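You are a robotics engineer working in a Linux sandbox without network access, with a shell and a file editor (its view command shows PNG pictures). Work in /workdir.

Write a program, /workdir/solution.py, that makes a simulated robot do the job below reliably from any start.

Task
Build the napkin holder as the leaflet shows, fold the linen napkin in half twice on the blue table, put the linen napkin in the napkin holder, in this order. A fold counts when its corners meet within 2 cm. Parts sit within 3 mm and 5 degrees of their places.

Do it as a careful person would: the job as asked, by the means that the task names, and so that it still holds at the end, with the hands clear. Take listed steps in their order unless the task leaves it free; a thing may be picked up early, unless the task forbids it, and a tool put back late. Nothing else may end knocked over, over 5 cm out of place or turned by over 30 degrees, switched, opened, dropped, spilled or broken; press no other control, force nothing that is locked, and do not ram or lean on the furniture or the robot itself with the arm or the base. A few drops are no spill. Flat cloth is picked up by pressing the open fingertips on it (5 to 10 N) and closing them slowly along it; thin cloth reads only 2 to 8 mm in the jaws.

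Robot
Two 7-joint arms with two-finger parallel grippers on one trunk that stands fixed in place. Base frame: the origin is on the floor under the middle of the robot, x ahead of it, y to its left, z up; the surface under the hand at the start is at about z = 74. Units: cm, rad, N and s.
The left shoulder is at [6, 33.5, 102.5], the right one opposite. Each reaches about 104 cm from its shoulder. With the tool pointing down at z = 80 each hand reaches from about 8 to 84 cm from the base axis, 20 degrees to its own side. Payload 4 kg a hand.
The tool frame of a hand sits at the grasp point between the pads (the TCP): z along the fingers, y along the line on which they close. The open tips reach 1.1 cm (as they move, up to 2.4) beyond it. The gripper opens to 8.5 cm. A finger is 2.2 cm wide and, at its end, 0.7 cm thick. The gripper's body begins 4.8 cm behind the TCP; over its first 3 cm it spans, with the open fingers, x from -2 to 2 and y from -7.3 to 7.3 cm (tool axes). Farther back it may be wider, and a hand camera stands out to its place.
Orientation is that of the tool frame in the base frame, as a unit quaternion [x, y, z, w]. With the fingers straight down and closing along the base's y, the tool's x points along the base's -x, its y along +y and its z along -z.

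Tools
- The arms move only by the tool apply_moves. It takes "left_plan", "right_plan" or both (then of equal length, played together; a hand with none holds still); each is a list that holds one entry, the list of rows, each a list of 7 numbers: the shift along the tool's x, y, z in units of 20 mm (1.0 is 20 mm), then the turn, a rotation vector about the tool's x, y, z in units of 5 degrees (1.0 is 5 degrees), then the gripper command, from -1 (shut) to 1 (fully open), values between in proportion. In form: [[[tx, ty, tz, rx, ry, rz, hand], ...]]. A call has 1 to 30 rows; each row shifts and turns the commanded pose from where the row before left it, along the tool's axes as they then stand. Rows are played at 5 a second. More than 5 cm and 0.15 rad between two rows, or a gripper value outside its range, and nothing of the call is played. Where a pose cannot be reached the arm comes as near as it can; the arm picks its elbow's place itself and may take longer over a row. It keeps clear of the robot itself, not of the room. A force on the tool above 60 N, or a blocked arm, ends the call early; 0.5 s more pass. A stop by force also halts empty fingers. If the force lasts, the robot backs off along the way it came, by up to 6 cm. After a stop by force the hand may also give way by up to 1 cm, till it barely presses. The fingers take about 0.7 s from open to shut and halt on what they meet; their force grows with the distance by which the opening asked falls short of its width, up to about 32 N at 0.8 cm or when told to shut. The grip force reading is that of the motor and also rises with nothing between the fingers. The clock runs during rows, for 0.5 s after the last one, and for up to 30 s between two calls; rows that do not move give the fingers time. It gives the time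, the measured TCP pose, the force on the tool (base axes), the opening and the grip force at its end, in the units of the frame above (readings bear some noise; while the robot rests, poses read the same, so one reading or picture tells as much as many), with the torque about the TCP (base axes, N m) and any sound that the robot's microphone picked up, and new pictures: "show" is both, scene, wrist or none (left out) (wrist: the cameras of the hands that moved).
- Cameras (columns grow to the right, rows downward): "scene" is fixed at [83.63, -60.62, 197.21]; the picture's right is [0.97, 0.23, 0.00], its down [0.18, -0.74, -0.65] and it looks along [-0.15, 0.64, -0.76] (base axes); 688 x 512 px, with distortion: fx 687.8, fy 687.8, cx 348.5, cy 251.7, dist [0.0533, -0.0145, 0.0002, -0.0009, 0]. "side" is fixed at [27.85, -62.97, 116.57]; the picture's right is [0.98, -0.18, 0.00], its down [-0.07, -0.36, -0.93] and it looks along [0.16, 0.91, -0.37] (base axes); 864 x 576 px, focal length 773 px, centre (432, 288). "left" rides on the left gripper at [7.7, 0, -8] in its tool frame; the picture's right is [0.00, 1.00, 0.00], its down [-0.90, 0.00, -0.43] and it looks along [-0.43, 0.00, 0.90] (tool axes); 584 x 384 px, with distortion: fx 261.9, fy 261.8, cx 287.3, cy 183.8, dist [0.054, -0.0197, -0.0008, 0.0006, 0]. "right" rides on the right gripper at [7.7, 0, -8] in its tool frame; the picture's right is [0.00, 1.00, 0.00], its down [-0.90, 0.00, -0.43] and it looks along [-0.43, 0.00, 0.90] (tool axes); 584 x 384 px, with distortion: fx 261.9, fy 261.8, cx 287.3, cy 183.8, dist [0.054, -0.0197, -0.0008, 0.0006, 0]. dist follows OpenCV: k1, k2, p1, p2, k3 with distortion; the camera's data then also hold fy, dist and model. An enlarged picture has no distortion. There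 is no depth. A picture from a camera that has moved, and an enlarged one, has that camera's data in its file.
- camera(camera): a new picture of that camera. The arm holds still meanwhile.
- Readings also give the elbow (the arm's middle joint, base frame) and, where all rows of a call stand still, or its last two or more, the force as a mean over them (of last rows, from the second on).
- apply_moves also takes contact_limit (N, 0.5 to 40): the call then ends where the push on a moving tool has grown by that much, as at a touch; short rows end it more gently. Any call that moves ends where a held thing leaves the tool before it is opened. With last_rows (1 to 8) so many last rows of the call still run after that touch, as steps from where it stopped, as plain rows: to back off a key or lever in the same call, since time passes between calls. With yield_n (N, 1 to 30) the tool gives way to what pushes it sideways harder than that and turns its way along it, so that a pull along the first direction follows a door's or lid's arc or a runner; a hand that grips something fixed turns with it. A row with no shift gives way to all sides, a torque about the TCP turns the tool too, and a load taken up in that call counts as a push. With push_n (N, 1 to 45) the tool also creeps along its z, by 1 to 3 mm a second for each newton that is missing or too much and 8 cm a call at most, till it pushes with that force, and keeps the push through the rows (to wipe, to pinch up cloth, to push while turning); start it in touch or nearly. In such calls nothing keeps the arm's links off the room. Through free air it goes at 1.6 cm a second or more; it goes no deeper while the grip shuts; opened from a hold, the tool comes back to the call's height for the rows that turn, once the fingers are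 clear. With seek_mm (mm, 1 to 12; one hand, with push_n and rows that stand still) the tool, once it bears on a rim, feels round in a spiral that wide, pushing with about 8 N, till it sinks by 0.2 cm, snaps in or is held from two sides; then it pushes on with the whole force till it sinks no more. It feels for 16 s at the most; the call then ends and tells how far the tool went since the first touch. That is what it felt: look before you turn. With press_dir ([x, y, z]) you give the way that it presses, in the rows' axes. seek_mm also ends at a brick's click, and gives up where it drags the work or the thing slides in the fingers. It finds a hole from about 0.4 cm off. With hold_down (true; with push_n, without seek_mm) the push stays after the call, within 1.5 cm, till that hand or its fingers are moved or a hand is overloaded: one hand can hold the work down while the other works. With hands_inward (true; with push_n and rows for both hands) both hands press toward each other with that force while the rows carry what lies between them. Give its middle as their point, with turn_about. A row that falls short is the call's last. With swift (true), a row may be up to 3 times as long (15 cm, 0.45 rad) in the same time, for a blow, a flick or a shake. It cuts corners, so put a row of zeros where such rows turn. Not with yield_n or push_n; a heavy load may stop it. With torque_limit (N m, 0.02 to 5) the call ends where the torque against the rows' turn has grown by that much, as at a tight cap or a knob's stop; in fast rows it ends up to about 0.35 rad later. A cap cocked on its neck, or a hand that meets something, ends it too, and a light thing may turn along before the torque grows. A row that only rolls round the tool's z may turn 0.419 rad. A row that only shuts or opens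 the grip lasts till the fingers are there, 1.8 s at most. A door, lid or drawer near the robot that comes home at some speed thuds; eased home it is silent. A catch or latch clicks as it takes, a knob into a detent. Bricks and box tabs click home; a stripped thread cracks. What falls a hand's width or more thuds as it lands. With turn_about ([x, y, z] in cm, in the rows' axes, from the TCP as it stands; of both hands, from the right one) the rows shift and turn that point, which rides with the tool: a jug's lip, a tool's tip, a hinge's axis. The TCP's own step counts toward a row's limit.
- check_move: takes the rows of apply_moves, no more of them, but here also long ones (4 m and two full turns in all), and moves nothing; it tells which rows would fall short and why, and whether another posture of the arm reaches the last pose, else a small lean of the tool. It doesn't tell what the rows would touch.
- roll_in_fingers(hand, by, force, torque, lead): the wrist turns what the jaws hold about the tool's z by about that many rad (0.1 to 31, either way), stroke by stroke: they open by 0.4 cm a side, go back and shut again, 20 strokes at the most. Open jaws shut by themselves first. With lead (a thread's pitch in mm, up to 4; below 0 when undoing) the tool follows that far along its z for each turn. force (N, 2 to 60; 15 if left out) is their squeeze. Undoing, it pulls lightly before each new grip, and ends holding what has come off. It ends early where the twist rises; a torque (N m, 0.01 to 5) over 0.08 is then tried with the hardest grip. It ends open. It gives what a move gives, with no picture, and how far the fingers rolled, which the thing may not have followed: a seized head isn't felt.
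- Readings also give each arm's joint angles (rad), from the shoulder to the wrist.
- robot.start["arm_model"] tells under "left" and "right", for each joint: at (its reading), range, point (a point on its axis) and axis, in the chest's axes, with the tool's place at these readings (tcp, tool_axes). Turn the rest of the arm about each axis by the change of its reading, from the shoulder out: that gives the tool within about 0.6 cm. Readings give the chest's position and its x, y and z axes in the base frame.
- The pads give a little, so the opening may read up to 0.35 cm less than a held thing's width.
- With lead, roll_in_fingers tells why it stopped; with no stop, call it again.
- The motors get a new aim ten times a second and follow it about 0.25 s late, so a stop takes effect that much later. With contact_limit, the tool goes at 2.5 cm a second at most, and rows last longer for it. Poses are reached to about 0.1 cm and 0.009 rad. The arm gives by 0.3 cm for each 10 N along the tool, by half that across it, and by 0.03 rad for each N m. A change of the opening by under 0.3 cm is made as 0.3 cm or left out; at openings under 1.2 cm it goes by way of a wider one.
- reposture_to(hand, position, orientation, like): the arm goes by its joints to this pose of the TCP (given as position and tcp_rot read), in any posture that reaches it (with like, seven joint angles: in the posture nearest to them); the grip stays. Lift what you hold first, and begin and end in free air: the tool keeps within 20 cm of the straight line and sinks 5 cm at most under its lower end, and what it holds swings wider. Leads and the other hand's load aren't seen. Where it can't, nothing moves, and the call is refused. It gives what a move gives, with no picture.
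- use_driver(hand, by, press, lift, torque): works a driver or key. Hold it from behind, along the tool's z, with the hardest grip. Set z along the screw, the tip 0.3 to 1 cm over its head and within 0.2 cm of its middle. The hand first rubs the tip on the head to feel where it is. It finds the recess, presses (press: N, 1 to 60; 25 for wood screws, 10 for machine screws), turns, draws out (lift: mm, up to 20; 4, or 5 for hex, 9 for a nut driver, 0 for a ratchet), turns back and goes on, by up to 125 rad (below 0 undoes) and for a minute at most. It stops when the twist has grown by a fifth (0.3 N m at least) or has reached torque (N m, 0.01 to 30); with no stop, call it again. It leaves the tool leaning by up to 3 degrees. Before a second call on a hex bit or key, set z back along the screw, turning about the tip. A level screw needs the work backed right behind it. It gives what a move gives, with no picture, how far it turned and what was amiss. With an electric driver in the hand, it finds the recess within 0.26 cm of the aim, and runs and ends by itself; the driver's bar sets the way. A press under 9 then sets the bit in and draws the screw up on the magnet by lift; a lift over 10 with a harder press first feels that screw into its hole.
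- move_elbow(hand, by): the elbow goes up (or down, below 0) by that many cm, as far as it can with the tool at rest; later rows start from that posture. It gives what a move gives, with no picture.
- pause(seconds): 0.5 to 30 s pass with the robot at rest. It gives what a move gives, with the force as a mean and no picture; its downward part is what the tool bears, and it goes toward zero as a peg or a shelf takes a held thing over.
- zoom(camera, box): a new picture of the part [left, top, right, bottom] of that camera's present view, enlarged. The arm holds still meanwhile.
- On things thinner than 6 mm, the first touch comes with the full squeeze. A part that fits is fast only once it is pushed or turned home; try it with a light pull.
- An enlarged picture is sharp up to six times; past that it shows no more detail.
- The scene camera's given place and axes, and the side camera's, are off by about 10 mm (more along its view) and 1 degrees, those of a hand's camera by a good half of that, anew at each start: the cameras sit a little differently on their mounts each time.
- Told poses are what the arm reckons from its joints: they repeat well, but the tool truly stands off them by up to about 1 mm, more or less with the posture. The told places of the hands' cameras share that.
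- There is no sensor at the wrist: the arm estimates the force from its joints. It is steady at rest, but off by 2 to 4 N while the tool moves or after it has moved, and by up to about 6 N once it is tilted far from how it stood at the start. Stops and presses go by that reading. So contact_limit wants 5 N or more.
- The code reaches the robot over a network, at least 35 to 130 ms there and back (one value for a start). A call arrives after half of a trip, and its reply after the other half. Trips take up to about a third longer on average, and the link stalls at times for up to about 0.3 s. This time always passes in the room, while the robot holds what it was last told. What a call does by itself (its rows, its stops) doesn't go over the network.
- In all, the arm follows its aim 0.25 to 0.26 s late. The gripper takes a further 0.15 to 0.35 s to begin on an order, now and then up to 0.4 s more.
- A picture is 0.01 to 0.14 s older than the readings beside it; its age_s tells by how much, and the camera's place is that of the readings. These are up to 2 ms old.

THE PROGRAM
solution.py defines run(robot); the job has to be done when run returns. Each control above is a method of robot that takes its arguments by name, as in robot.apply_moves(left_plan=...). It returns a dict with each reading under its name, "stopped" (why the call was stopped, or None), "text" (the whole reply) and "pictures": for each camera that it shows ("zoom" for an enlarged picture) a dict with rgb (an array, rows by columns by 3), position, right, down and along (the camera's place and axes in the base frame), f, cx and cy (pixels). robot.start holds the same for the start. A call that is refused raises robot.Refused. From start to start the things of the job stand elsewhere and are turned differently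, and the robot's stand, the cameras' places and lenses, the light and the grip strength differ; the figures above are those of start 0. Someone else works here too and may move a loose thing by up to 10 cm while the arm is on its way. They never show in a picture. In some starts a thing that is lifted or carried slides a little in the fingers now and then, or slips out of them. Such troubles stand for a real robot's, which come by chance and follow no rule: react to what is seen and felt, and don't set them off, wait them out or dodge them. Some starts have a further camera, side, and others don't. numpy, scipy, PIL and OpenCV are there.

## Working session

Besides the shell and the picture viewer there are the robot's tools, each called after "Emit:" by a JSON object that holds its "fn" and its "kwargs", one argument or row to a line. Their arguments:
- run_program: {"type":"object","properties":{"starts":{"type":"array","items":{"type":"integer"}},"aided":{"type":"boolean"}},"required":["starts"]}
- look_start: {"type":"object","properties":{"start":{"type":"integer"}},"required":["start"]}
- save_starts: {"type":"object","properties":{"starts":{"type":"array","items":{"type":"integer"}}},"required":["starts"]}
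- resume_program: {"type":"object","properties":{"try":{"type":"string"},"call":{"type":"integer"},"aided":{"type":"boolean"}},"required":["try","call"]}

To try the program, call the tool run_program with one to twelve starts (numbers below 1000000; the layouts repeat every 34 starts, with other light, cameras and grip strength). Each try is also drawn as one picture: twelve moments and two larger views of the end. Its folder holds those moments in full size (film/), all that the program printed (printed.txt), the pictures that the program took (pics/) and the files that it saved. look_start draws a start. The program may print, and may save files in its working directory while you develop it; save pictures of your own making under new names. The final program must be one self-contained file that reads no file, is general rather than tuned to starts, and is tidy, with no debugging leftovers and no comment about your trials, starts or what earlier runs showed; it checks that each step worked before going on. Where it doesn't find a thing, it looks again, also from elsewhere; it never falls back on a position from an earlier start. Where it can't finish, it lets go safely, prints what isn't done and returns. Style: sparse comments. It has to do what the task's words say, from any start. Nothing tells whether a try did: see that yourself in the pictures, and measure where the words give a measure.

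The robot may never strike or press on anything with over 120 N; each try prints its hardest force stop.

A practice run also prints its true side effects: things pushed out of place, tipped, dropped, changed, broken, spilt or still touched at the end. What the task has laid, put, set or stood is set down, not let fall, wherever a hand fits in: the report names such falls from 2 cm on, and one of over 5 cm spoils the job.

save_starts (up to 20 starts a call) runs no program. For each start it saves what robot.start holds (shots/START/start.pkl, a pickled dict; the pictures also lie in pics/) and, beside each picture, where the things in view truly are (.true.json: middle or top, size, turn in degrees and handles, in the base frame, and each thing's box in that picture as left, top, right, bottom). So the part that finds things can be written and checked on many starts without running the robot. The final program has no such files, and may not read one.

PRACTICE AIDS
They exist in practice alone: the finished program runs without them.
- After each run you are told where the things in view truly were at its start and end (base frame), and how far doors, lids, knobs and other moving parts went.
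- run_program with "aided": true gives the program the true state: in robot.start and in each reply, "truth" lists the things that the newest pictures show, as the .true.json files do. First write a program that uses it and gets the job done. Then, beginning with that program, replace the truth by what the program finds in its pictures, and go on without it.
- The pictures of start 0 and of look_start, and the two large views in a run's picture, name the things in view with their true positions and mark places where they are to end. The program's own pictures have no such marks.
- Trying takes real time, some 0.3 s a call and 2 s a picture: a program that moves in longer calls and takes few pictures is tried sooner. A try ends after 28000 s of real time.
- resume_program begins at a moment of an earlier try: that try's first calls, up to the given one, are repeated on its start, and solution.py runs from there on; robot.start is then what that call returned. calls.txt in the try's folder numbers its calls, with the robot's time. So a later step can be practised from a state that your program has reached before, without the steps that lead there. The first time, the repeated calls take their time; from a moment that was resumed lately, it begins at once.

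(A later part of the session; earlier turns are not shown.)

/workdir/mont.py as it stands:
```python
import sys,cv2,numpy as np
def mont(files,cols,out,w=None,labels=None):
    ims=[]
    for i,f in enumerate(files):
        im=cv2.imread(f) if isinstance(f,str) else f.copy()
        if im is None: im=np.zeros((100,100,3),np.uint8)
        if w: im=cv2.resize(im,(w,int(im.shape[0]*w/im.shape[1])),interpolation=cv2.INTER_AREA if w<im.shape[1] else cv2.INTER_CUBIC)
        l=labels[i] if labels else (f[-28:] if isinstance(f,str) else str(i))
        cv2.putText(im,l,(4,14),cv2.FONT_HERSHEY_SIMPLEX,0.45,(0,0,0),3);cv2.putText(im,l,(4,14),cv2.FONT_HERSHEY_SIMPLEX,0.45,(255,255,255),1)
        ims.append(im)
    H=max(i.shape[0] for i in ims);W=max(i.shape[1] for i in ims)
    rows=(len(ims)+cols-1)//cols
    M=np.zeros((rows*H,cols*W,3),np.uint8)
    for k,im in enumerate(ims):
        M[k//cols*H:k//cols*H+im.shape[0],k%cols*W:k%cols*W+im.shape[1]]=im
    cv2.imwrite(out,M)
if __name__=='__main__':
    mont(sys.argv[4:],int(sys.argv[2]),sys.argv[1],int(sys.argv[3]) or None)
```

```bash
cd /workdir && cat src/vision.py src/parts.py
```

```text
TABLE = 74.0
BASE, SLAT, POST = np.array([27.8, 27.8, 1.8]), np.array([21.2, 1.2, 3.6]), np.array([2.0, 2.0, 4.8])
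BASE_TOP, SOCKET, CHAMFER, LEAFLET, RIM = TABLE + 1.8, 12.2, 0.1, 42.5, 0.65


class View:
    """One picture with its camera; fix is the camera's mounting error (shift, turn) in its own axes."""

    def __init__(self, pic, fix, opening, cast=0.0):
        self.rgb = np.asarray(pic["rgb"])
        self.told = np.array(pic["position"], float), Rot.from_matrix(np.array([pic[k] for k in ("right", "down", "along")], float).T).as_matrix()
        self.K = np.array([[pic["f"], 0, pic["cx"] - 0.5], [0, pic.get("fy", pic["f"]), pic["cy"] - 0.5], [0, 0, 1]])
        self.lens = np.array(pic.get("dist", np.zeros(5)), float)
        self.mount(fix)
        img = cv2.GaussianBlur(self.rgb.astype(np.float32), (0, 0), 0.7)
        r, g, b = cv2.split(img)
        self.light = r + g + b
        self.shade = np.sqrt(self.light)
        self.tint = r - b
        self.warm = (r - b) / (r + b + 12) - np.interp(self.light, (420, 660), (cast, 0)).astype(np.float32)
        self.colour = np.sqrt(img)
        # Sun bleaches the blue top to white, so bright pixels must be truly warm to count as a thing.
        self.thing = np.clip((self.warm - np.interp(self.light, (420, 660), (-0.08, 0.015))) / np.interp(self.light, (420, 700), (0.06, 0.02)), -1, 1).astype(np.float32)
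        self.free = np.ones(r.shape, np.float32)
        self.hide_hand(opening)

    def colour_cast(self):
        """How much warmer than in plain light the blue top looks."""
        warm, seen = Grid((36, 0), (62, 70), 0.5).seen(self, self.warm, TABLE)
        return float(np.clip(np.percentile(warm[seen], 22) + 0.27, 0, 0.15)) if seen.any() else 0.0

    def mount(self, fix):
        self.pos = self.told[0] + self.told[1] @ fix[:3]
        self.axes = self.told[1] @ Rot.from_rotvec(fix[3:]).as_matrix()

    def pixels(self, X):
        z = np.maximum(X[..., 2], 1e-3)
        x, y = np.clip(X[..., 0] / z, -1.5, 1.5), np.clip(X[..., 1] / z, -1.5, 1.5)
        k1, k2, p1, p2, k3 = self.lens
        s = x * x + y * y
        radial = 1 + s * (k1 + s * (k2 + s * k3))
        u = x * radial + 2 * p1 * x * y + p2 * (s + 2 * x * x)
        v = y * radial + p1 * (s + 2 * y * y) + 2 * p2 * x * y
        return np.stack([u * self.K[0, 0] + self.K[0, 2], v * self.K[1, 1] + self.K[1, 2]], -1)

    def project(self, P):
        return self.pixels((np.asarray(P, float) - self.pos) @ self.axes)

    def rays(self, uv):
        n = cv2.undistortPoints(np.asarray(uv, float).reshape(-1, 1, 2), self.K, self.lens).reshape(-1, 2)
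        return np.c_[n, np.ones(len(n))] @ self.axes.T

    def ground(self, uv, z):
        d = self.rays(uv)
        return self.pos + d * ((z - self.pos[2]) / np.minimum(d[:, 2], -1e-3))[:, None]

    def hide_hand(self, opening):
        """Masks the fingers and their links, which the hand's own camera always sees."""
        to_camera = np.array([[0, 1, 0], [-0.903, 0, -0.43], [-0.43, 0, 0.903]])
        y, tip = opening / 2, tip_reach(opening)
        for side in (1, -1):
            for box in ([(1.3, y - 0.25, tip + 0.3), (1.3, y + 1.0, tip + 0.3), (1.4, y - 0.3, tip - 4), (1.4, y + 1.5, tip - 4)],
                        [(1.7, y - 0.1, tip - 3.4), (1.7, y + 2.0, tip - 3.2), (2.2, y + 3.6, tip - 4.6), (2.2, 8.0, -7.0), (2.2, 0.3, -7.5)]):
                pts = np.array([(s * a, side * b, c) for a, b, c in box for s in (1, -1)])
                uv = self.project(self.told[0] + (pts - [7.7, 0, -8]) @ to_camera.T @ self.told[1].T)
                cv2.fillConvexPoly(self.free, cv2.convexHull(uv.astype(np.int32)), 0)
        self.free = cv2.erode(self.free, np.ones((13, 13), np.uint8))

    def covers(self, box, uv, margin=3):
        hull = cv2.convexHull(self.project(box.corners()).astype(np.float32))
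        return np.array([cv2.pointPolygonTest(hull, (float(u), float(v)), True) > -margin for u, v in uv])

    def sample(self, image, uv, outside=0.0):
        uv = np.asarray(uv, np.float32)
        grid = uv if uv.ndim == 3 else uv.reshape(-1, 1, 2)
        out = cv2.remap(image, grid[..., 0], grid[..., 1], cv2.INTER_LINEAR, borderValue=outside)
        return out.reshape(uv.shape[:-1] + image.shape[2:])


class Grid:
    """A level map of the table: rows run along x, columns along y."""

    def __init__(self, lo, hi, cell):
        self.lo, self.cell = np.array(lo, float), cell
        self.xy = np.stack(np.meshgrid(np.arange(lo[0], hi[0], cell), np.arange(lo[1], hi[1], cell), indexing="ij"), -1)

    def seen(self, view, image, z):
        """The image laid on the plane z, and where the view covers it."""
        uv = view.project(np.dstack([self.xy, np.full(self.xy.shape[:2], z)]))
        return view.sample(image, uv), view.sample(view.free, uv) > 0.99

    def index(self, xy):
        return (np.asarray(xy, float)[..., :2] - self.lo) / self.cell

    def value(self, image, xy, outside=0.0):
        ij = np.moveaxis(self.index(xy), -1, 0)
        return ndimage.map_coordinates(image.astype(np.float32), ij.reshape(2, -1), order=1, cval=outside).reshape(ij.shape[1:])

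    def fill(self, polygon, grow=0.0):
        mask = np.zeros(self.xy.shape[:2], np.uint8)
        cv2.fillPoly(mask, [np.round(self.index(polygon)[:, ::-1] * 16).astype(np.int32)], 1, shift=4)
        return self.grown(mask > 0, grow) if grow else mask > 0

    def depth(self, mask):
        return cv2.distanceTransform(mask.astype(np.uint8), cv2.DIST_L2, 5) * self.cell

    def grown(self, mask, by):
        return self.depth(~mask) <= by if by > 0 else self.depth(mask) > -by


class Box:
    def __init__(self, size, centre, axes):
        self.size, self.centre, self.axes = size, np.asarray(centre, float), axes

    yaw = property(lambda self: angle_of(self.axes[:, 0]))
    up = property(lambda self: int(np.argmax(np.abs(self.axes[2]))))

    def points(self, local):
        return self.centre + np.asarray(local, float) @ self.axes.T

    def shifted(self, x):
        """The box after a level move (x, y, yaw)."""
        return Box(self.size, self.centre + at(x, 0), turn(UP, x[2]) @ self.axes)

    def moved(self, x):
        return Box(self.size, self.centre + x[:3], Rot.from_rotvec(x[3:]).as_matrix() @ self.axes)

    def resting(self, floor):
        """The box laid level on its lowest face, at this height."""
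        v = self.axes[:, self.up] * np.sign(self.axes[2, self.up])
        return Box(self.size, at(self.centre, floor + self.size[self.up] / 2), turn(np.cross(v, UP), math.acos(min(v[2], 1))) @ self.axes)

    def upright(self):
        return Box(self.size, self.centre, turn(UP, self.yaw))

    def spine(self):
        return self.points(np.linspace(-0.5, 0.5, 15)[:, None] * self.size * (self.size == self.size.max()))

    def corners(self):
        return self.points(np.array(list(np.ndindex(2, 2, 2))) * self.size - self.size / 2)

    def footprint(self):
        return cv2.convexHull(self.corners()[:, :2].astype(np.float32))[:, 0]

    def gap(self, P):
        outside = np.abs((np.asarray(P, float) - self.centre) @ self.axes) - self.size / 2
        return np.linalg.norm(np.maximum(outside, 0), axis=-1) + np.minimum(outside.max(-1), 0)

    def outline(self, view, inner=False):
        """Points on the outline, or on all edges, as the view sees them, with the edge's direction and the way inward."""
        eye, half, e, out = (view.pos - self.centre) @ self.axes, self.size / 2, np.eye(3), []
        for k, i, j in ((0, 1, 2), (1, 2, 0), (2, 0, 1)):
            for a, b in ((1, 1), (1, -1), (-1, 1), (-1, -1)):
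                if 0 < int(a * eye[i] > half[i]) + int(b * eye[j] > half[j]) < 2 + inner:
                    edge = a * half[i] * e[i] + b * half[j] * e[j]
                    out += [(edge + t * e[k], e[k], -edge) for t in np.linspace(0.25 - half[k], half[k] - 0.25, 5 + int(half[k]))]
        return np.array(out)


HOLES = [(a * SOCKET, b * SOCKET) for a in (1, -1) for b in (1, -1)]
GROOVES = [(0, SOCKET), (0, -SOCKET), (-SOCKET, 0)]


def top_marks(sockets):
    """Points on the rims of the base and of these sockets, in the base's frame, whose +x is the open side."""
    out = []
    for c in [(0, 0)] + sockets:
        size = (2.02, 2.02) if all(c) else (21.23, 1.25) if c[1] else (1.25, 21.23) if c[0] else BASE[:2]
        for n in np.array([(1, 0), (-1, 0), (0, 1), (0, -1)]):
            across, along = np.abs(n) @ size, np.abs(perp(n)) @ size
            out += [(at(c + n * across / 2 + perp(n) * t, BASE[2] / 2 - CHAMFER), at(perp(n), 0), at(n if any(c) else -n, 0))
                    for t in np.linspace(0.35 - along / 2, along / 2 - 0.35, 5 + int(along / 2))]
    return np.array(out)


class Edges:
    """For marks on a box, the nearest places in a picture where the image rises in the marks' direction."""

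    def __init__(self, view, box, marks, image, span, least, hidden_by=()):
        P, along, inward = box.points(marks[:, 0]), marks[:, 1] @ box.axes.T, marks[:, 2] @ box.axes.T
        uv = view.project(P)
        t = view.project(P + 0.05 * along) - uv
        n = np.stack([-t[:, 1], t[:, 0]], 1) / (np.linalg.norm(t, axis=1, keepdims=True) + 1e-9)
        n *= np.sign(np.sum(n * (view.project(P + 0.05 * inward) - uv), 1))[:, None]
        s = np.arange(-span - 1, span + 1.01, 0.5)
        line = uv[:, None] + s[None, :, None] * n[:, None]
        profile = view.sample(image, line)
        rise = profile[:, 4:] - profile[:, :-4]
        if rise.ndim == 3:
            rise = np.linalg.norm(rise, axis=2)
        k = np.clip(np.argmax(rise * (1 - 0.3 * (s[2:-2] / span) ** 2), 1), 1, rise.shape[1] - 2)
        a, b, c = (rise[np.arange(len(k)), k + d] for d in (-1, 0, 1))
        offset = s[2:-2][k] + 0.25 * np.clip((a - c) / np.minimum(a - 2 * b + c, -1e-6), -2, 2)
        visible = view.sample(view.free, line[:, [0, -1]]).min(1) > 0.99
        for other in hidden_by:
            visible &= ~view.covers(other, uv)
        ok = visible & (b > least)
        self.view, self.count = view, int(visible.sum())
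        self.local, self.uv, self.n = marks[ok, 0], (uv + offset[:, None] * n)[ok], n[ok]

    def errors(self, box):
        return np.sum((self.view.project(box.points(self.local)) - self.uv) * self.n, 1)


def fit(model, prior, find, spans):
    """Fits model(x), a box, to the edges that find(box, span) gives; returns it and the share of edges that agree."""
    x = np.zeros(len(prior))
    for span in spans:
        edges = find(model(x), span)

        def errors(x):
            box = model(x)
            return np.concatenate([e.errors(box) for e in edges] + [x / prior])
        x = optimize.least_squares(errors, x, loss="cauchy", f_scale=max(span / 4, 0.6), x_scale=prior, max_nfev=12).x
    agree = np.sum(np.abs(errors(x)[:-len(x)]) < 1.5)
    return model(x), agree / max(sum(e.count for e in edges), 12)


def outline_edges(views, box, span, hidden_by=()):
    return [Edges(v, box, box.outline(v), v.tint, span, 5, hidden_by) for v in views]


def base_edges(views, base, span, sockets, hidden_by=()):
    if span > 5:
        return outline_edges(views, base, span, hidden_by)
    return [Edges(v, base, top_marks(sockets), v.shade, span, 1.2, hidden_by) for v in views]


def holder_edges(views, base, parts, span):
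    """The edges of the complete holder, as marks on its base: first its outline alone, then the tops of its parts too."""
    edges = []
    for v, box in itertools.product(views, [base] + parts):
        others = [o for o in [base] + parts if o is not box]
        fine = span <= 5 and box is not base
        marks = box.outline(v, fine) @ box.axes.T @ base.axes + np.outer((1, 0, 0), (box.centre - base.centre) @ base.axes)
        if fine:
            edges.append(Edges(v, base, marks[marks[:, 0, 2] > BASE[2] + 1], v.colour, span, 0.7))
        else:
            edges.append(Edges(v, base, marks, v.tint, span, 5, others))
    return edges


def match(grid, image, length, width, margin, angles):
    """For each cell, how well a rectangle there covers the image and leaves its margin free, and at which angle."""
    n = math.ceil((math.hypot(length, width) / 2 + margin + 0.5) / grid.cell)
    xy = np.stack(np.mgrid[-n:n + 1, -n:n + 1], -1) * grid.cell
    scores = []
    for a in angles:
        out = np.maximum(np.abs(xy @ heading(a)) - length / 2, np.abs(xy @ perp(heading(a))) - width / 2)
        inside, ring = np.clip(-out / grid.cell, 0, 1), (out > 0.4) & (out < 0.4 + margin)
        scores.append(cv2.filter2D(image, -1, inside / inside.sum() - 0.6 * ring / ring.sum(), borderType=cv2.BORDER_CONSTANT))
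    return np.max(scores, 0), np.asarray(angles)[np.argmax(scores, 0)]


def spot_base(views):
    """The base as a wooden square with blue around it, or None."""
    grid = Grid((15, -30), (95, 70), 0.4)
    layers = [grid.seen(v, np.clip((v.warm - 0.1) / 0.15, -1, 1), BASE_TOP) for v in views]
    wood = sum(m * ok for m, ok in layers) / np.maximum(sum(ok for _, ok in layers), 1).astype(np.float32)
    score, angle = match(grid, wood, BASE[0], BASE[1], 1.5, np.radians(np.arange(0, 90, 3)))
    k = np.unravel_index(np.argmax(score), score.shape)
    return Box(BASE, at(grid.xy[k], TABLE + BASE[2] / 2), turn(UP, angle[k])) if score[k] > 0.8 else None


def face_open_side(views, base):
    """Turns the base's frame so that +x is the side without a groove."""
    def contrast(box):
        t = np.linspace(-9, 9, 19)
        groove, board = (box.points(np.c_[np.full(19, x), t, np.full(19, 0.8)]) for x in (SOCKET, SOCKET - 2))
        seen = [v.sample(v.free, v.project(groove)) > 0.99 for v in views]
        steps = np.concatenate([(v.sample(v.shade, v.project(board)) - v.sample(v.shade, v.project(groove)))[ok] for v, ok in zip(views, seen)])
        return np.median(np.abs(steps)) if len(steps) else np.inf
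    return min((base.shifted((0, 0, k * math.pi / 2)) for k in range(4)), key=contrast)


def calibrate(groups, base):
    """Fits the base together with the mounting error of each group's camera."""
    prior = np.array([3, 3, 0.3] + [0.7, 0.7, 0.7, 0.02, 0.02, 0.02] * len(groups))
    views = sum(groups, [])

    def model(x, start):
        for k, group in enumerate(groups):
            for v in group:
                v.mount(fixes[k] + x[3 + 6 * k:9 + 6 * k])
        model.x = x
        return start.shifted(x)
    fixes = np.zeros((len(groups), 6))
    base, _ = fit(lambda x: model(x, base), prior, lambda b, span: outline_edges(views, b, span), (18, 10, 6))
    fixes = fixes + model.x[3:].reshape(-1, 6)
    base = face_open_side(views, base)
    base, share = fit(lambda x: model(x, base), prior, lambda b, span: base_edges(views, b, span, HOLES + GROOVES), (4, 2, 2))
    return base, fixes + model.x[3:].reshape(-1, 6), share


def occupied(grid, views, heights, glints):
    """From -1 to 1: whether something other than the blue top fills these heights over each cell in every view, but for a few glints."""
    layers = [grid.seen(v, v.thing, TABLE + z) for v in views for z in heights]
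    lowest = np.sort([np.where(ok, m, 1) for m, ok in layers], 0)[glints:glints + len(heights)].mean(0)
    return np.where(sum(ok for _, ok in layers) > len(heights), lowest, -1).astype(np.float32)


def settle(views, box, spans=(6, 3, 2), hidden_by=()):
    return fit(box.shifted, np.array([1.5, 1.5, 0.5]), lambda b, span: outline_edges(views, b, span, hidden_by), spans)


def spot_parts(grid, views, allowed, size, axes):
    """Boxes of this size and attitude that rest on the table, the best seen first."""
    extent, found = np.abs(axes) @ size, []
    filled = occupied(grid, views, np.linspace(0.3, extent[2] - 0.4, 3), int(size is POST))
    score, angle = match(grid, filled, extent[0], extent[1], 0.8, np.arange(0, math.pi, 0.1 if extent[0] < 10 else 0.04))
    score[~allowed] = 0
    for _ in range(14):
        k = np.unravel_index(np.argmax(score), score.shape)
        if score[k] < 0.7:
            break
        box = Box(size, at(grid.xy[k], TABLE + extent[2] / 2), turn(UP, angle[k]) @ axes)
        box, share = settle(views, box)
        if share > 0.85 or share > 0.63 and share + score[k] > 1.8:
            found.append((share + score[k], box))
        score[grid.fill(box.footprint(), 1.2 + extent[1] / 2)] = 0
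    return [box for _, box in sorted(found, key=lambda f: -f[0])]


class Room:
    """The table top, and the leaflet that leans back at its far side."""

    def __init__(self, views):
        self.grid = grid = Grid((14, -22), (96, 112), 0.3)
        votes = sum(np.where(m < -0.5, 1.01, -1) * ok for m, ok in (grid.seen(v, v.thing, TABLE) for v in views))
        blue = largest(grid.grown(grid.grown(votes > 0, -0.7), 0.7))
        front = grid.xy[np.argmax(blue, 0), 0, 0][blue.any(0)]
        self.near = float(front[np.abs(front - np.percentile(front, 30)) < 0.5].mean()) - RIM
        self.right = float(np.percentile(grid.xy[0, np.argmax(blue, 1), 1][blue.any(1)], 20))
        self.foot, self.back = self.find_leaflet(views, blue)
        level = np.dstack([grid.xy, np.full(blue.shape, TABLE)])
        self.top = np.all((grid.xy > (self.near + 0.5, self.right)) & (grid.xy < (self.near + 64, 100)), -1) & (self.leaflet_gap(level) > 0.3)

    def find_leaflet(self, views, blue):
        """The middle of the leaflet's foot, a bright edge of known length, and the way that it leans."""
        grid = self.grid
        layers = [grid.seen(v, v.colour[..., 0].copy(), TABLE) for v in views]
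        red = np.ma.median(np.ma.array([m for m, _ in layers], mask=[~ok for _, ok in layers]), 0)
        paper = np.clip((red - np.ma.median(red[blue])) / 6, 0, 1).filled(0.3).astype(np.float32)
        xy = np.stack(np.mgrid[-50:51, -90:91], -1) * grid.cell
        angles, scores = np.arange(-0.4, 0.4, 0.02), []
        for a in angles:
            deep, wide = xy @ heading(a), np.abs(xy @ perp(heading(a))) - LEAFLET / 2
            zones = [(0, 1.5, wide < 0, 1), (0, 7, wide < 0, 1), (-1.5, 0, wide < 0, -1), (0, 2, (wide > 0) & (wide < 3), -0.4)]
            masks = [((deep > lo) & (deep < hi) & side, weight) for lo, hi, side, weight in zones]
            scores.append(cv2.filter2D(paper, -1, sum(m * w / m.sum() for m, w in masks)))
        likely = (np.abs(grid.xy[..., 0] - self.near - 44) < 14) & (np.abs(grid.xy[..., 1] - 45) < 25)
        k, i, j = np.unravel_index(np.argmax(np.array(scores) - 9 * ~likely), (len(angles), *blue.shape))
        return grid.xy[i, j], heading(angles[k])

    def leaflet_gap(self, P):
        d = np.asarray(P, float) - at(self.foot, TABLE)
        return np.max([d @ at(-0.81 * self.back, 0.59), np.abs(d[..., :2] @ perp(self.back)) - LEAFLET / 2, d[..., 2] - 27], 0)


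def largest(mask):
    blobs, n = ndimage.label(mask)
    return blobs == 1 + np.argmax(np.bincount(blobs.ravel())[1:]) if n else mask
```

Emit:
{"fn": "run_program", "kwargs": {
  "starts": [204,205,206,207,208,209,210,211,212,213,214,215],
  "aided": false
}}

```text
start 204: the program ran to its end; ended at 926 s after 453 calls; force stops 0; side effects: none; picture: runs/077_start204/film.png
truly, at the start (base frame, cm): napkin holder middle [56.6, 6.3, 74.9], turned -6.0 degrees; corner post middle [38.2, 51.1, 76.4], turned 84.0 degrees; corner post middle [47.1, 35.6, 76.4], turned -125.0 degrees; corner post middle [53.5, 60.1, 76.4], turned 125.0 degrees; corner post middle [42.2, 47.5, 76.4], turned -111.0 degrees; side slat middle [56.8, 28.4, 75.8], turned -163.0 degrees; side slat middle [47.7, 41.4, 75.8], turned 179.0 degrees; side slat middle [65.4, 47.4, 75.8], turned -89.0 degrees; linen napkin middle [57.0, 71.2, 76.2], its own corners [[57.9, 68.5, 74.6], [64.5, 63.5, 74.9], [65.4, 71.6, 77.6], [42.3, 77.5, 74.2]], 24% lying open; blue table top [68.5, 49.0, 74.0], turned 180.0 degrees; napkin holder top [56.6, 6.3, 75.8], turned -6.0 degrees
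truly, at the end (base frame, cm): napkin holder middle [56.6, 6.3, 74.9], turned -6.0 degrees; corner post middle [43.2, -4.6, 77.0], turned 84.0 degrees; corner post middle [45.8, 19.7, 77.0], turned -5.0 degrees; corner post middle [70.1, 17.1, 77.0], turned 84.0 degrees; corner post middle [67.5, -7.2, 77.0], turned -95.0 degrees; side slat middle [68.7, 5.0, 76.7], turned -96.0 degrees; side slat middle [57.9, 18.4, 76.7], turned 174.0 degrees; side slat middle [44.5, 7.6, 76.7], turned -96.0 degrees; linen napkin middle [57.4, 6.9, 76.1], its own corners [[66.9, 14.0, 76.7], [66.6, 13.5, 76.4], [66.7, 13.1, 76.3], [66.9, 13.2, 76.1]], 25% lying open; blue table top [68.5, 49.0, 74.0], turned 180.0 degrees; napkin holder top [56.6, 6.3, 75.8], turned -6.0 degrees; leaflet middle [82.6, 46.7, 87.3], turned -85.0 degrees
truly, parts that move: radio volume knob turns from 0 (shut) to 270 (open) degrees: 0 at the start, 0 to 0 on the way, 0 at the end; radio tuning knob turns from 0 (shut) to 270 (open) degrees: 0 at the start, 0 to 0 on the way, 0 at the end
Starting over: a pinch came up empty
The holder is built, and the napkin lies in it, folded twice.

start 205: the program ran to its end; ended at 677 s after 325 calls; force stops 0; side effects: none; picture: runs/077_start205/film.png
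truly, at the start (base frame, cm): napkin holder middle [52.7, 14.7, 74.9], turned -83.0 degrees; corner post middle [71.6, 42.9, 76.4], turned -47.0 degrees; corner post middle [45.4, 62.6, 76.4], turned -75.0 degrees; corner post middle [49.8, 35.0, 76.4], turned -155.0 degrees; corner post middle [42.7, 48.8, 76.4], turned 73.0 degrees; side slat middle [51.8, 51.8, 75.8], turned -96.0 degrees; side slat middle [59.0, 46.3, 75.8], turned -75.0 degrees; side slat middle [66.7, 59.6, 75.8], turned -93.0 degrees; linen napkin middle [60.6, 77.9, 76.3], its own corners [[62.2, 74.8, 74.3], [63.0, 66.6, 74.1], [67.4, 72.1, 79.4], [46.5, 84.6, 74.1]], 24% lying open; blue table top [68.5, 49.0, 74.0], turned 180.0 degrees; napkin holder top [52.7, 14.7, 75.8], turned -83.0 degrees
truly, at the end (base frame, cm): napkin holder middle [53.1, 5.0, 74.9], turned -89.0 degrees; corner post middle [65.2, 17.4, 77.0], turned -89.0 degrees; corner post middle [41.0, -7.3, 77.0], turned -89.0 degrees; corner post middle [40.8, 17.1, 77.0], turned -179.0 degrees; corner post middle [65.5, -7.0, 77.0], turned 91.0 degrees; side slat middle [53.3, -7.1, 76.7], turned -179.0 degrees; side slat middle [65.3, 5.2, 76.7], turned -89.0 degrees; side slat middle [53.0, 17.2, 76.7], turned -179.0 degrees; linen napkin middle [54.6, 6.7, 76.2], its own corners [[62.5, 13.6, 77.8], [64.0, 14.6, 75.9], [63.5, 13.2, 76.0], [62.9, 13.8, 77.1]], 27% lying open; napkin holder top [53.1, 5.0, 75.8], turned -89.0 degrees; leaflet middle [87.5, 43.7, 87.3], turned -87.0 degrees
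The holder is built, and the napkin lies in it, folded twice.

start 206: the program ran to its end; ended at 1311 s after 585 calls; force stops 0; side effects: none; picture: runs/077_start206/film.png
truly, at the start (base frame, cm): napkin holder middle [53.8, 10.1, 74.9], turned 178.0 degrees; corner post middle [72.1, 55.8, 76.4], turned 128.0 degrees; corner post middle [43.8, 40.6, 76.4], turned -82.0 degrees; corner post middle [40.4, 30.3, 76.4], turned 71.0 degrees; corner post middle [53.3, 60.1, 76.4], turned -120.0 degrees; side slat middle [50.2, 40.6, 75.8], turned -100.0 degrees; side slat middle [58.1, 49.5, 75.8], turned 87.0 degrees; side slat middle [65.7, 37.3, 75.8], turned 94.0 degrees; linen napkin middle [48.2, 72.2, 76.1], its own corners [[50.4, 69.0, 74.3], [57.1, 68.1, 74.4], [52.6, 74.0, 79.1], [34.0, 78.1, 74.3]], 24% lying open; blue table top [68.5, 44.0, 74.0], turned 180.0 degrees; napkin holder top [53.8, 10.1, 75.8], turned 178.0 degrees
truly, at the end (base frame, cm): napkin holder middle [53.1, 2.7, 74.9], turned 180.0 degrees; corner post middle [65.3, -9.4, 77.0], turned 90.0 degrees; corner post middle [41.0, 15.0, 77.0], turned -90.0 degrees; corner post middle [65.3, 15.0, 77.0], turned 90.0 degrees; corner post middle [40.9, -9.4, 77.0], turned -90.0 degrees; side slat middle [53.1, -9.4, 76.7], turned 180.0 degrees; side slat middle [40.9, 2.8, 76.7], turned 90.0 degrees; side slat middle [65.3, 2.8, 76.7], turned 90.0 degrees; linen napkin middle [54.0, 3.5, 76.1], its own corners [[62.6, 10.9, 76.9], [63.0, 11.1, 75.9], [62.9, 11.0, 76.0], [62.7, 10.7, 76.2]], 26% lying open; blue table top [68.5, 44.0, 74.0], turned 180.0 degrees; napkin holder top [53.1, 2.7, 75.8], turned 180.0 degrees; leaflet middle [85.4,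 32.6, 87.3], turned -91.0 degrees
Starting over: the napkin was not carried as planned
Starting over: the napkin was not carried as planned
The holder is built, and the napkin lies in it, folded twice.

start 207: the program ran to its end; ended at 892 s after 419 calls; force stops 0; side effects: none; picture: runs/077_start207/film.png
truly, at the start (base frame, cm): napkin holder middle [55.9, 12.4, 74.9], turned -78.0 degrees; corner post middle [65.3, 41.4, 76.4], turned -143.0 degrees; corner post middle [40.8, 61.2, 76.4], turned -53.0 degrees; corner post middle [59.9, 45.1, 76.4], turned -68.0 degrees; corner post middle [59.7, 34.3, 76.4], turned 40.0 degrees; side slat middle [48.3, 47.6, 75.8], turned -93.0 degrees; side slat middle [44.8, 43.6, 75.8], turned -91.0 degrees; side slat middle [53.5, 43.0, 75.8], turned -80.0 degrees; linen napkin middle [52.5, 81.9, 76.2], its own corners [[54.8, 78.7, 74.2], [61.4, 77.3, 74.4], [58.7, 82.7, 79.0], [38.1, 86.2, 74.3]], 23% lying open; blue table top [68.5, 49.0, 74.0], turned 180.0 degrees; napkin holder top [55.9, 12.4, 75.8], turned -78.0 degrees
truly, at the end (base frame, cm): napkin holder middle [56.2, 5.8, 74.9], turned -89.0 degrees; corner post middle [43.9, 17.8, 77.0], turned -179.0 degrees; corner post middle [68.2, 18.2, 77.0], turned -89.0 degrees; corner post middle [44.1, -6.5, 77.0], turned -89.0 degrees; corner post middle [68.6, -6.2, 77.0], turned 1.0 degrees; side slat middle [56.1, 18.0, 76.7], turned -179.0 degrees; side slat middle [56.4, -6.4, 76.7], turned -179.0 degrees; side slat middle [68.4, 6.0, 76.7], turned -89.0 degrees; linen napkin middle [57.1, 7.2, 76.1], its own corners [[65.5, 15.0, 76.5], [65.7, 14.7, 76.3], [65.9, 15.1, 76.3], [66.0, 14.9, 75.9]], 26% lying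 open; blue table top [68.5, 49.0, 74.0], turned 180.0 degrees; napkin holder top [56.2, 5.8, 75.8], turned -89.0 degrees
truly, parts that move: radio volume knob turns from 0 (shut) to 270 (open) degrees: 0 at the start, 0 to 0 on the way, 0 at the end
The holder is built, and the napkin lies in it, folded twice.

start 208: the program ran to its end; ended at 1324 s after 623 calls; force stops 1, the hardest at 60 N; side effects: none; picture: runs/077_start208/film.png
truly, at the start (base frame, cm): napkin holder middle [55.4, 9.1, 74.9], turned -14.0 degrees; corner post middle [51.7, 32.1, 76.4], turned -56.0 degrees; corner post middle [57.3, 29.2, 76.4], turned 165.0 degrees; corner post middle [47.1, 63.3, 76.4], turned -107.0 degrees; corner post middle [53.1, 50.6, 76.4], turned -171.0 degrees; side slat middle [38.0, 39.7, 75.8], turned -94.0 degrees; side slat middle [62.8, 43.7, 75.8], turned -99.0 degrees; side slat middle [69.1, 48.2, 75.8], turned -94.0 degrees; linen napkin middle [54.1, 79.6, 76.0], its own corners [[55.6, 76.8, 74.3], [61.8, 72.4, 74.5], [50.7, 73.5, 74.1], [42.0, 89.4, 74.2]], 25% lying open; blue table top [68.5, 49.0, 74.0], turned 180.0 degrees; napkin holder top [55.4, 9.1, 75.8], turned -14.0 degrees
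truly, at the end (base frame, cm): napkin holder middle [54.9, 6.6, 74.9], turned -3.0 degrees; corner post middle [67.8, 18.0, 77.0], turned -4.0 degrees; corner post middle [66.3, -6.3, 77.0], turned 177.0 degrees; corner post middle [42.0, -4.8, 77.0], turned -93.0 degrees; corner post middle [43.5, 19.5, 77.0], turned 177.0 degrees; side slat middle [67.1, 5.9, 76.7], turned -93.0 degrees; side slat middle [42.7, 7.4, 76.7], turned -93.0 degrees; side slat middle [55.6, 18.7, 76.7], turned -3.0 degrees; linen napkin middle [55.5, 7.6, 76.2], its own corners [[64.2, 15.6, 76.5], [64.9, 15.1, 75.9], [64.9, 14.6, 76.0], [64.3, 15.5, 76.3]], 25% lying open; blue table top [68.5, 49.0, 74.0], turned 180.0 degrees; napkin holder top [54.9, 6.6, 75.8], turned -3.0 degrees
truly, parts that move: radio volume knob turns from 0 (shut) to 270 (open) degrees: 0 at the start, 0 to 0 on the way, 0 at the end; radio tuning knob turns from 0 (shut) to 270 (open) degrees: 0 at the start, 0 to 0 on the way, 0 at the end
Starting over: the first fold is not even
Starting over: the first fold is not even
The holder is built, and the napkin lies in it, folded twice.

start 209: the program ran to its end; ended at 649 s after 337 calls; force stops 0; side effects: none; picture: runs/077_start209/film.png
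truly, at the start (base frame, cm): napkin holder middle [55.4, 14.0, 74.9], turned -18.0 degrees; corner post middle [58.3, 52.7, 76.4], turned 132.0 degrees; corner post middle [57.2, 47.6, 76.4], turned 89.0 degrees; corner post middle [44.8, 64.2, 76.4], turned -20.0 degrees; corner post middle [38.3, 42.2, 76.4], turned 90.0 degrees; side slat middle [49.8, 45.6, 75.8], turned -101.0 degrees; side slat middle [43.1, 46.0, 75.8], turned 90.0 degrees; side slat middle [66.0, 54.3, 75.8], turned 86.0 degrees; linen napkin middle [57.4, 77.9, 76.3], its own corners [[59.1, 74.7, 74.2], [64.5, 70.0, 74.7], [64.4, 76.1, 79.0], [48.9, 86.5, 74.3]], 19% lying open; blue table top [68.5, 49.0, 74.0], turned 180.0 degrees; napkin holder top [55.4, 14.0, 75.8], turned -18.0 degrees
truly, at the end (base frame, cm): napkin holder middle [54.7, 4.8, 74.9], turned 0.0 degrees; corner post middle [66.9, 17.0, 77.0], turned 180.0 degrees; corner post middle [42.5, -7.3, 77.0], turned 90.0 degrees; corner post middle [66.9, -7.4, 77.0], turned 0.0 degrees; corner post middle [42.6, 17.1, 77.0], turned 90.0 degrees; side slat middle [66.9, 4.8, 76.7], turned -90.0 degrees; side slat middle [54.7, 17.0, 76.7], turned 180.0 degrees; side slat middle [42.5, 4.9, 76.7], turned 90.0 degrees; linen napkin middle [55.8, 5.9, 76.0], its own corners [[64.2, 13.9, 76.5], [65.1, 13.1, 75.9], [65.0, 13.1, 76.0], [64.3, 13.8, 76.0]], 26% lying open; blue table top [68.5, 49.0, 74.0], turned 180.0 degrees; napkin holder top [54.7, 4.8, 75.8], turned 0.0 degrees; leaflet middle [85.5, 43.1, 87.3], turned -93.0 degrees
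truly, parts that move: radio volume knob turns from 0 (shut) to 270 (open) degrees: 0 at the start, 0 to 0 on the way, 0 at the end
The holder is built, and the napkin lies in it, folded twice.

start 210: the program ran to its end; ended at 713 s after 345 calls; force stops 0; side effects: none; picture: runs/077_start210/film.png
truly, at the start (base frame, cm): napkin holder middle [51.8, 17.3, 74.9], turned -84.0 degrees; corner post middle [63.3, 48.8, 76.4], turned -51.0 degrees; corner post middle [42.3, 39.5, 76.4], turned 111.0 degrees; corner post middle [39.4, 52.4, 76.4], turned 115.0 degrees; corner post middle [50.8, 60.4, 76.4], turned -66.0 degrees; side slat middle [54.7, 50.3, 75.8], turned -89.0 degrees; side slat middle [58.9, 48.3, 75.8], turned -87.0 degrees; side slat middle [68.1, 51.6, 75.8], turned -89.0 degrees; linen napkin middle [55.4, 79.5, 76.3], its own corners [[56.3, 76.5, 74.6], [62.3, 73.0, 74.5], [63.5, 78.4, 77.0], [43.5, 88.2, 74.3]], 22% lying open; blue table top [68.5, 49.0, 74.0], turned -180.0 degrees; napkin holder top [51.8, 17.3, 75.8], turned -84.0 degrees
truly, at the end (base frame, cm): napkin holder middle [52.2, 4.9, 74.9], turned -90.0 degrees; corner post middle [64.2, 17.2, 77.0], turned -90.0 degrees; corner post middle [40.0, -7.4, 77.0], turned 90.0 degrees; corner post middle [39.9, 17.0, 77.0], turned 90.0 degrees; corner post middle [64.5, -7.2, 77.0], turned -90.0 degrees; side slat middle [52.1, 17.1, 76.7], turned -180.0 degrees; side slat middle [64.4, 5.0, 76.7], turned -89.0 degrees; side slat middle [52.2, -7.3, 76.7], turned -180.0 degrees; linen napkin middle [53.5, 6.7, 76.0], its own corners [[62.1, 14.8, 76.0], [62.1, 15.2, 75.9], [61.6, 14.3, 76.7], [61.8, 14.7, 76.2]], 25% lying open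; blue table top [68.5, 49.0, 74.0], turned -180.0 degrees; napkin holder top [52.2, 4.9, 75.8], turned -90.0 degrees; leaflet middle [84.9, 44.1, 87.3], turned -89.0 degrees
The holder is built, and the napkin lies in it, folded twice.

start 211: the program ran to its end; ended at 1008 s after 501 calls; force stops 0; side effects: none; picture: runs/077_start211/film.png
truly, at the start (base frame, cm): napkin holder middle [54.8, 13.5, 74.9], turned 81.0 degrees; corner post middle [40.2, 40.5, 76.4], turned -43.0 degrees; corner post middle [44.0, 46.9, 76.4], turned 177.0 degrees; corner post middle [45.2, 62.5, 76.4], turned 84.0 degrees; corner post middle [40.1, 53.5, 76.4], turned -38.0 degrees; side slat middle [54.4, 43.6, 75.8], turned -96.0 degrees; side slat middle [59.9, 56.3, 75.8], turned -93.0 degrees; side slat middle [45.3, 69.3, 75.8], turned -177.0 degrees; linen napkin middle [54.7, 81.0, 76.0], its own corners [[56.5, 77.1, 74.1], [63.3, 74.0, 74.9], [61.3, 84.0, 76.3], [41.0, 84.4, 74.1]], 22% lying open; blue table top [68.5, 54.0, 74.0], turned 180.0 degrees; napkin holder top [54.8, 13.5, 75.8], turned 81.0 degrees
truly, at the end (base frame, cm): napkin holder middle [54.3, 11.7, 74.9], turned 85.0 degrees; corner post middle [41.1, 0.7, 77.0], turned -5.0 degrees; corner post middle [65.4, -1.5, 77.0], turned 175.0 degrees; corner post middle [67.6, 22.8, 77.0], turned 85.0 degrees; corner post middle [43.3, 25.0, 77.0], turned -5.0 degrees; side slat middle [42.2, 12.8, 76.7], turned -95.0 degrees; side slat middle [53.3, -0.4, 76.7], turned -5.0 degrees; side slat middle [55.4, 23.8, 76.7], turned 175.0 degrees; linen napkin middle [55.2, 12.4, 76.1], its own corners [[64.0, 20.6, 76.6], [64.2, 19.8, 76.1], [64.2, 19.7, 76.2],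 [64.2, 20.5, 76.4]], 26% lying open; blue table top [68.5, 54.0, 74.0], turned 180.0 degrees; napkin holder top [54.3, 11.7, 75.8], turned 85.0 degrees; leaflet middle [86.6, 51.1, 87.3], turned -80.0 degrees
truly, parts that move: radio volume knob turns from 0 (shut) to 270 (open) degrees: 0 at the start, 0 to 0 on the way, 0 at the end; radio tuning knob turns from 0 (shut) to 270 (open) degrees: 0 at the start, 0 to 0 on the way, 0 at the end
Starting over: the napkin was not carried as planned
Starting over: a pinch came up empty
The holder is built, and the napkin lies in it, folded twice.

start 212: the program ran to its end; ended at 688 s after 343 calls; force stops 0; side effects: none; picture: runs/077_start212/film.png
truly, at the start (base frame, cm): napkin holder middle [45.4, 16.2, 74.9], turned -85.0 degrees; corner post middle [46.0, 58.2, 76.4], turned -2.0 degrees; corner post middle [39.3, 68.2, 76.4], turned -81.0 degrees; corner post middle [66.4, 44.1, 76.4], turned 26.0 degrees; corner post middle [50.2, 41.3, 76.4], turned 151.0 degrees; side slat middle [38.1, 52.2, 75.8], turned -81.0 degrees; side slat middle [56.2, 46.8, 75.8], turned -81.0 degrees; side slat middle [61.6, 48.2, 75.8], turned -94.0 degrees; linen napkin middle [46.9, 74.8, 76.0], its own corners [[49.3, 72.6, 74.3], [56.0, 71.7, 74.9], [52.5, 61.8, 74.1], [31.3, 79.6, 74.2]], 31% lying open; blue table top [63.5, 49.0, 74.0], turned 180.0 degrees; napkin holder top [45.4, 16.2, 75.8], turned -85.0 degrees
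truly, at the end (base frame, cm): napkin holder middle [45.6, 5.0, 74.9], turned -89.0 degrees; corner post middle [33.3, 17.1, 77.0], turned 1.0 degrees; corner post middle [57.6, 17.4, 77.0], turned -89.0 degrees; corner post middle [33.5, -7.3, 77.0], turned 1.0 degrees; corner post middle [58.0, -7.0, 77.0], turned -179.0 degrees; side slat middle [57.8, 5.2, 76.7], turned -89.0 degrees; side slat middle [45.4, 17.2, 76.7], turned 1.0 degrees; side slat middle [45.8, -7.1, 76.7], turned -179.0 degrees; linen napkin middle [46.4, 6.2, 76.1], its own corners [[54.5, 14.1, 77.1], [54.9, 14.0, 76.0], [55.3, 13.7, 76.0], [55.4, 13.6, 75.9]], 26% lying open; blue table top [63.5, 49.0, 74.0], turned 180.0 degrees; napkin holder top [45.6, 5.0, 75.8], turned -89.0 degrees; leaflet middle [82.5, 48.7, 87.3], turned -85.0 degrees
The holder is built, and the napkin lies in it, folded twice.

start 213: the program ran to its end; ended at 1003 s after 494 calls; force stops 0; side effects: none; picture: runs/077_start213/film.png
truly, at the start (base frame, cm): napkin holder middle [51.3, 14.3, 74.9], turned -86.0 degrees; corner post middle [53.4, 65.8, 76.4], turned -126.0 degrees; corner post middle [61.0, 38.8, 76.4], turned -100.0 degrees; corner post middle [55.8, 39.5, 76.4], turned -35.0 degrees; corner post middle [41.5, 55.5, 76.4], turned 61.0 degrees; side slat middle [55.1, 53.9, 75.8], turned -2.0 degrees; side slat middle [59.9, 34.0, 75.8], turned 179.0 degrees; side slat middle [58.8, 46.2, 75.8], turned -16.0 degrees; linen napkin middle [53.6, 87.6, 76.1], its own corners [[55.6, 84.3, 74.1], [63.0, 84.3, 74.7], [58.3, 90.6, 78.7], [38.9, 92.5, 74.1]], 25% lying open; blue table top [68.5, 54.0, 74.0], turned 180.0 degrees; napkin holder top [51.3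, 14.3, 75.8], turned -86.0 degrees; leaflet middle [85.4, 52.2, 87.3], turned -89.0 degrees
truly, at the end (base frame, cm): napkin holder middle [51.5, 11.1, 74.9], turned -89.0 degrees; corner post middle [63.5, 23.5, 77.0], turned -89.0 degrees; corner post middle [39.5, -1.3, 77.0], turned -89.0 degrees; corner post middle [63.9, -0.9, 77.0], turned 1.0 degrees; corner post middle [39.1, 23.1, 77.0], turned 91.0 degrees; side slat middle [51.3, 23.3, 76.7], turned 1.0 degrees; side slat middle [51.7, -1.1, 76.7], turned -179.0 degrees; side slat middle [63.7, 11.4, 76.7], turned -89.0 degrees; linen napkin middle [52.1, 12.4, 76.1], its own corners [[60.1, 20.9, 76.5], [60.3, 20.3, 76.4], [61.1, 20.4, 76.1], [60.9, 19.8, 76.1]], 26% lying open; blue table top [68.5, 54.0, 74.0], turned 180.0 degrees; napkin holder top [51.5, 11.1, 75.8], turned -89.0 degrees; leaflet middle [85.4, 52.2, 87.3], turned -89.0 degrees
Starting over: a pinch came up empty
Starting over: a pinch came up empty
Starting over: a pinch came up empty
Starting over: a pinch came up empty
The holder is built, and the napkin lies in it, folded twice.

start 214: the program ran to its end; ended at 621 s after 315 calls; force stops 0; side effects: none; picture: runs/077_start214/film.png
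truly, at the start (base frame, cm): napkin holder middle [49.3, 13.2, 74.9], turned 89.0 degrees; corner post middle [46.1, 67.0, 76.4], turned -97.0 degrees; corner post middle [34.1, 41.8, 76.4], turned 1.0 degrees; corner post middle [35.6, 50.3, 76.4], turned -3.0 degrees; corner post middle [37.5, 33.6, 76.4], turned -18.0 degrees; side slat middle [50.9, 51.6, 75.8], turned -86.0 degrees; side slat middle [57.3, 47.9, 75.8], turned -87.0 degrees; side slat middle [46.2, 47.9, 75.8], turned -85.0 degrees; linen napkin middle [46.4, 79.3, 76.3], its own corners [[46.8, 76.6, 74.1], [53.4, 72.3, 74.4], [54.9, 74.7, 78.4], [37.2, 91.4, 74.3]], 20% lying open; blue table top [63.5, 49.0, 74.0], turned 180.0 degrees; napkin holder top [49.3, 13.2, 75.8], turned 89.0 degrees
truly, at the end (base frame, cm): napkin holder middle [49.1, 5.6, 74.9], turned 90.0 degrees; corner post middle [36.9, 17.8, 77.0], turned -90.0 degrees; corner post middle [61.4, -6.6, 77.0], turned 0.0 degrees; corner post middle [61.3, 17.9, 77.0], turned 0.0 degrees; corner post middle [36.9, -6.6, 77.0], turned 0.0 degrees; side slat middle [49.1, -6.6, 76.7], turned 0.0 degrees; side slat middle [36.9, 5.6, 76.7], turned -90.0 degrees; side slat middle [49.1, 17.8, 76.7], turned 0.0 degrees; linen napkin middle [50.0, 7.0, 76.1], its own corners [[58.5, 14.8, 76.7], [59.3, 14.3, 75.9], [58.0, 13.0, 76.5], [58.6, 14.5, 76.2]], 25% lying open; blue table top [63.5, 49.0, 74.0], turned 180.0 degrees; napkin holder top [49.1, 5.6, 75.8], turned 90.0 degrees; leaflet middle [79.0, 36.1, 87.3], turned -88.0 degrees
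The holder is built, and the napkin lies in it, folded twice.

start 215: the program ran to its end; ended at 685 s after 345 calls; force stops 0; side effects: none; picture: runs/077_start215/film.png
truly, at the start (base frame, cm): napkin holder middle [54.1, 8.8, 74.9], turned -109.0 degrees; corner post middle [64.4, 29.9, 76.4], turned -43.0 degrees; corner post middle [52.3, 29.5, 76.4], turned -153.0 degrees; corner post middle [71.2, 39.2, 76.4], turned 159.0 degrees; corner post middle [51.0, 42.6, 76.4], turned 15.0 degrees; side slat middle [44.8, 44.3, 75.8], turned -104.0 degrees; side slat middle [61.4, 46.7, 75.8], turned 77.0 degrees; side slat middle [58.0, 62.2, 75.8], turned -2.0 degrees; linen napkin middle [54.7, 76.0, 76.0], its own corners [[56.5, 72.1, 74.1], [63.3, 69.0, 74.9], [61.3, 79.0, 76.3], [41.0, 79.4, 74.1]], 22% lying open; blue table top [68.5, 49.0, 74.0], turned 180.0 degrees; napkin holder top [54.1, 8.8, 75.8], turned -109.0 degrees
truly, at the end (base frame, cm): napkin holder middle [53.1, 5.1, 74.9], turned -94.0 degrees; corner post middle [41.9, 18.2, 77.0], turned -4.0 degrees; corner post middle [64.3, -8.0, 77.0], turned -94.0 degrees; corner post middle [40.0, -6.1, 77.0], turned 176.0 degrees; corner post middle [66.2, 16.4, 77.0], turned -4.0 degrees; side slat middle [65.2, 4.2, 76.7], turned -94.0 degrees; side slat middle [54.0, 17.3, 76.7], turned 176.0 degrees; side slat middle [52.1, -7.0, 76.7], turned -4.0 degrees; linen napkin middle [54.2, 6.2, 76.0], its own corners [[62.9, 13.3, 76.7], [63.8, 13.4, 75.9], [63.4, 12.8, 76.0], [63.0, 13.3, 76.2]], 26% lying open; blue table top [68.5, 49.0, 74.0], turned 180.0 degrees; napkin holder top [53.1, 5.1, 75.8], turned -94.0 degrees
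truly, parts that move: radio volume knob turns from 0 (shut) to 270 (open) degrees: 0 at the start, 0 to 0 on the way, 0 at the end; radio tuning knob turns from 0 (shut) to 270 (open) degrees: 0 at the start, 0 to 0 on the way, 0 at the end
Starting over: a pinch came up empty
The holder is built, and the napkin lies in it, folded twice.
```

```bash
cd /workdir && cp solution.py solution_077.py && python3 - <<'E'
import numpy as np, itertools
C={204:[[66.9, 14.0, 76.7], [66.6, 13.5, 76.4], [66.7, 13.1, 76.3], [66.9, 13.2, 76.1]],
205:[[62.5, 13.6, 77.8], [64.0, 14.6, 75.9], [63.5, 13.2, 76.0], [62.9, 13.8, 77.1]],
206:[[62.6, 10.9, 76.9], [63.0, 11.1, 75.9], [62.9, 11.0, 76.0], [62.7, 10.7, 76.2]],
207:[[65.5, 15.0, 76.5], [65.7, 14.7, 76.3], [65.9, 15.1, 76.3], [66.0, 14.9, 75.9]],
208:[[64.2, 15.6, 76.5], [64.9, 15.1, 75.9], [64.9, 14.6, 76.0], [64.3, 15.5, 76.3]],
209:[[64.2, 13.9, 76.5], [65.1, 13.1, 75.9], [65.0, 13.1, 76.0], [64.3, 13.8, 76.0]],
210:[[62.1, 14.8, 76.0], [62.1, 15.2, 75.9], [61.6, 14.3, 76.7], [61.8, 14.7, 76.2]],
211:[[64.0, 20.6, 76.6], [64.2, 19.8, 76.1], [64.2, 19.7, 76.2], [64.2, 20.5, 76.4]],
212:[[54.5, 14.1, 77.1], [54.9, 14.0, 76.0], [55.3, 13.7, 76.0], [55.4, 13.6, 75.9]],
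213:[[60.1, 20.9, 76.5], [60.3, 20.3, 76.4], [61.1, 20.4, 76.1], [60.9, 19.8, 76.1]],
214:[[58.5, 14.8, 76.7], [59.3, 14.3, 75.9], [58.0, 13.0, 76.5], [58.6, 14.5, 76.2]],
215:[[62.9, 13.3, 76.7], [63.8, 13.4, 75.9], [63.4, 12.8, 76.0], [63.0, 13.3, 76.2]]}
for s,c in C.items():
    c=np.array(c); print(s, round(max(np.linalg.norm(a-b) for a,b in itertools.combinations(c,2)),2), round(max(np.linalg.norm((a-b)[:2]) for a,b in itertools.combinations(c,2)),2))
E
ls runs/077_start205 runs/077_start205/pics | head -100; cat crops.py; grep -n -i "stop" runs/077_start208/calls.txt | head
```

```text
204 1.0 0.92
205 2.62 1.8
206 1.1 0.5
207 0.79 0.51
208 1.32 1.22
209 1.35 1.2
210 1.3 1.03
211 1.0 0.92
212 1.58 1.03
213 1.42 1.36
214 1.93 1.87
215 1.21 0.91
runs/077_start205:
calls.txt
film
film.png
pics
printed.txt
solution.py

runs/077_start205/pics:
000_left.json
000_left.png
000_right.json
000_right.png
000_scene.json
000_scene.png
000_side.json
000_side.png
001_right.json
001_right.png
003_right.json
003_right.png
006_right.json
006_right.png
008_right.json
008_right.png
012_right.json
012_right.png
016_left.json
016_left.png
018_left.json
018_left.png
021_left.json
021_left.png
023_left.json
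023_left.png
026_left.json
026_left.png
028_left.json
028_left.png
030_left.json
030_left.png
033_left.json
033_left.png
035_left.json
035_left.png
038_left.json
038_left.png
045_left.json
045_left.png
062_left.json
062_left.png
069_left.json
069_left.png
084_left.json
084_left.png
091_left.json
091_left.png
107_left.json
107_left.png
114_left.json
114_left.png
127_left.json
127_left.png
134_left.json
134_left.png
148_left.json
148_left.png
154_left.json
154_left.png
171_left.json
171_left.png
177_left.json
177_left.png
197_left.json
197_left.png
204_left.json
204_left.png
206_left.json
206_left.png
208_left.json
208_left.png
220_right.json
220_right.png
224_right.json
224_right.png
227_right.json
227_right.png
238_left.json
238_left.png
253_left.json
253_left.png
255_left.json
255_left.png
257_right.json
257_right.png
258_left.json
258_left.png
272_left.json
272_left.png
274_left.json
import sys,re,cv2,numpy as np
from mont import mont
run=sys.argv[1]; out=sys.argv[2]; ims=[];labs=[]
def crop(f):
    im=cv2.imread(f); hsv=cv2.cvtColor(im,cv2.COLOR_BGR2HSV)
    m=((hsv[...,0]>17)&(hsv[...,0]<32)&(hsv[...,1]>150)).astype(np.uint8)
    m=cv2.morphologyEx(m,cv2.MORPH_OPEN,np.ones((5,5)))
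    n,l,s,c=cv2.connectedComponentsWithStats(m)
    if n<2: return im[:240,:240]
    k=1+np.argmax(s[1:,4]); x,y=c[k]; r=int(max(s[k,2],s[k,3])*0.62)
    im=cv2.copyMakeBorder(im,300,300,300,300,cv2.BORDER_CONSTANT); x=int(x)+300;y=int(y)+300
    return im[y-r:y+r,x-r:x+r]
for s in sys.argv[3:]:
    L=[l for l in open(f'runs/{run}_start{s}/log.txt') if re.search(r'seen .*F2|stowed',l)]
    for l in L[-4:]:
        v=int(re.search(r' v(\d+)\]',l)[1]); ims.append(crop(f'runs/{run}_start{s}/v{v:03d}.png')); labs.append(f"{s} v{v} "+(re.search(r'F2 max \S+',l) or [''])[0]+' '+(re.search(r'top \S+',l) or [''])[0])
mont(ims,4,out,320,labs)
```

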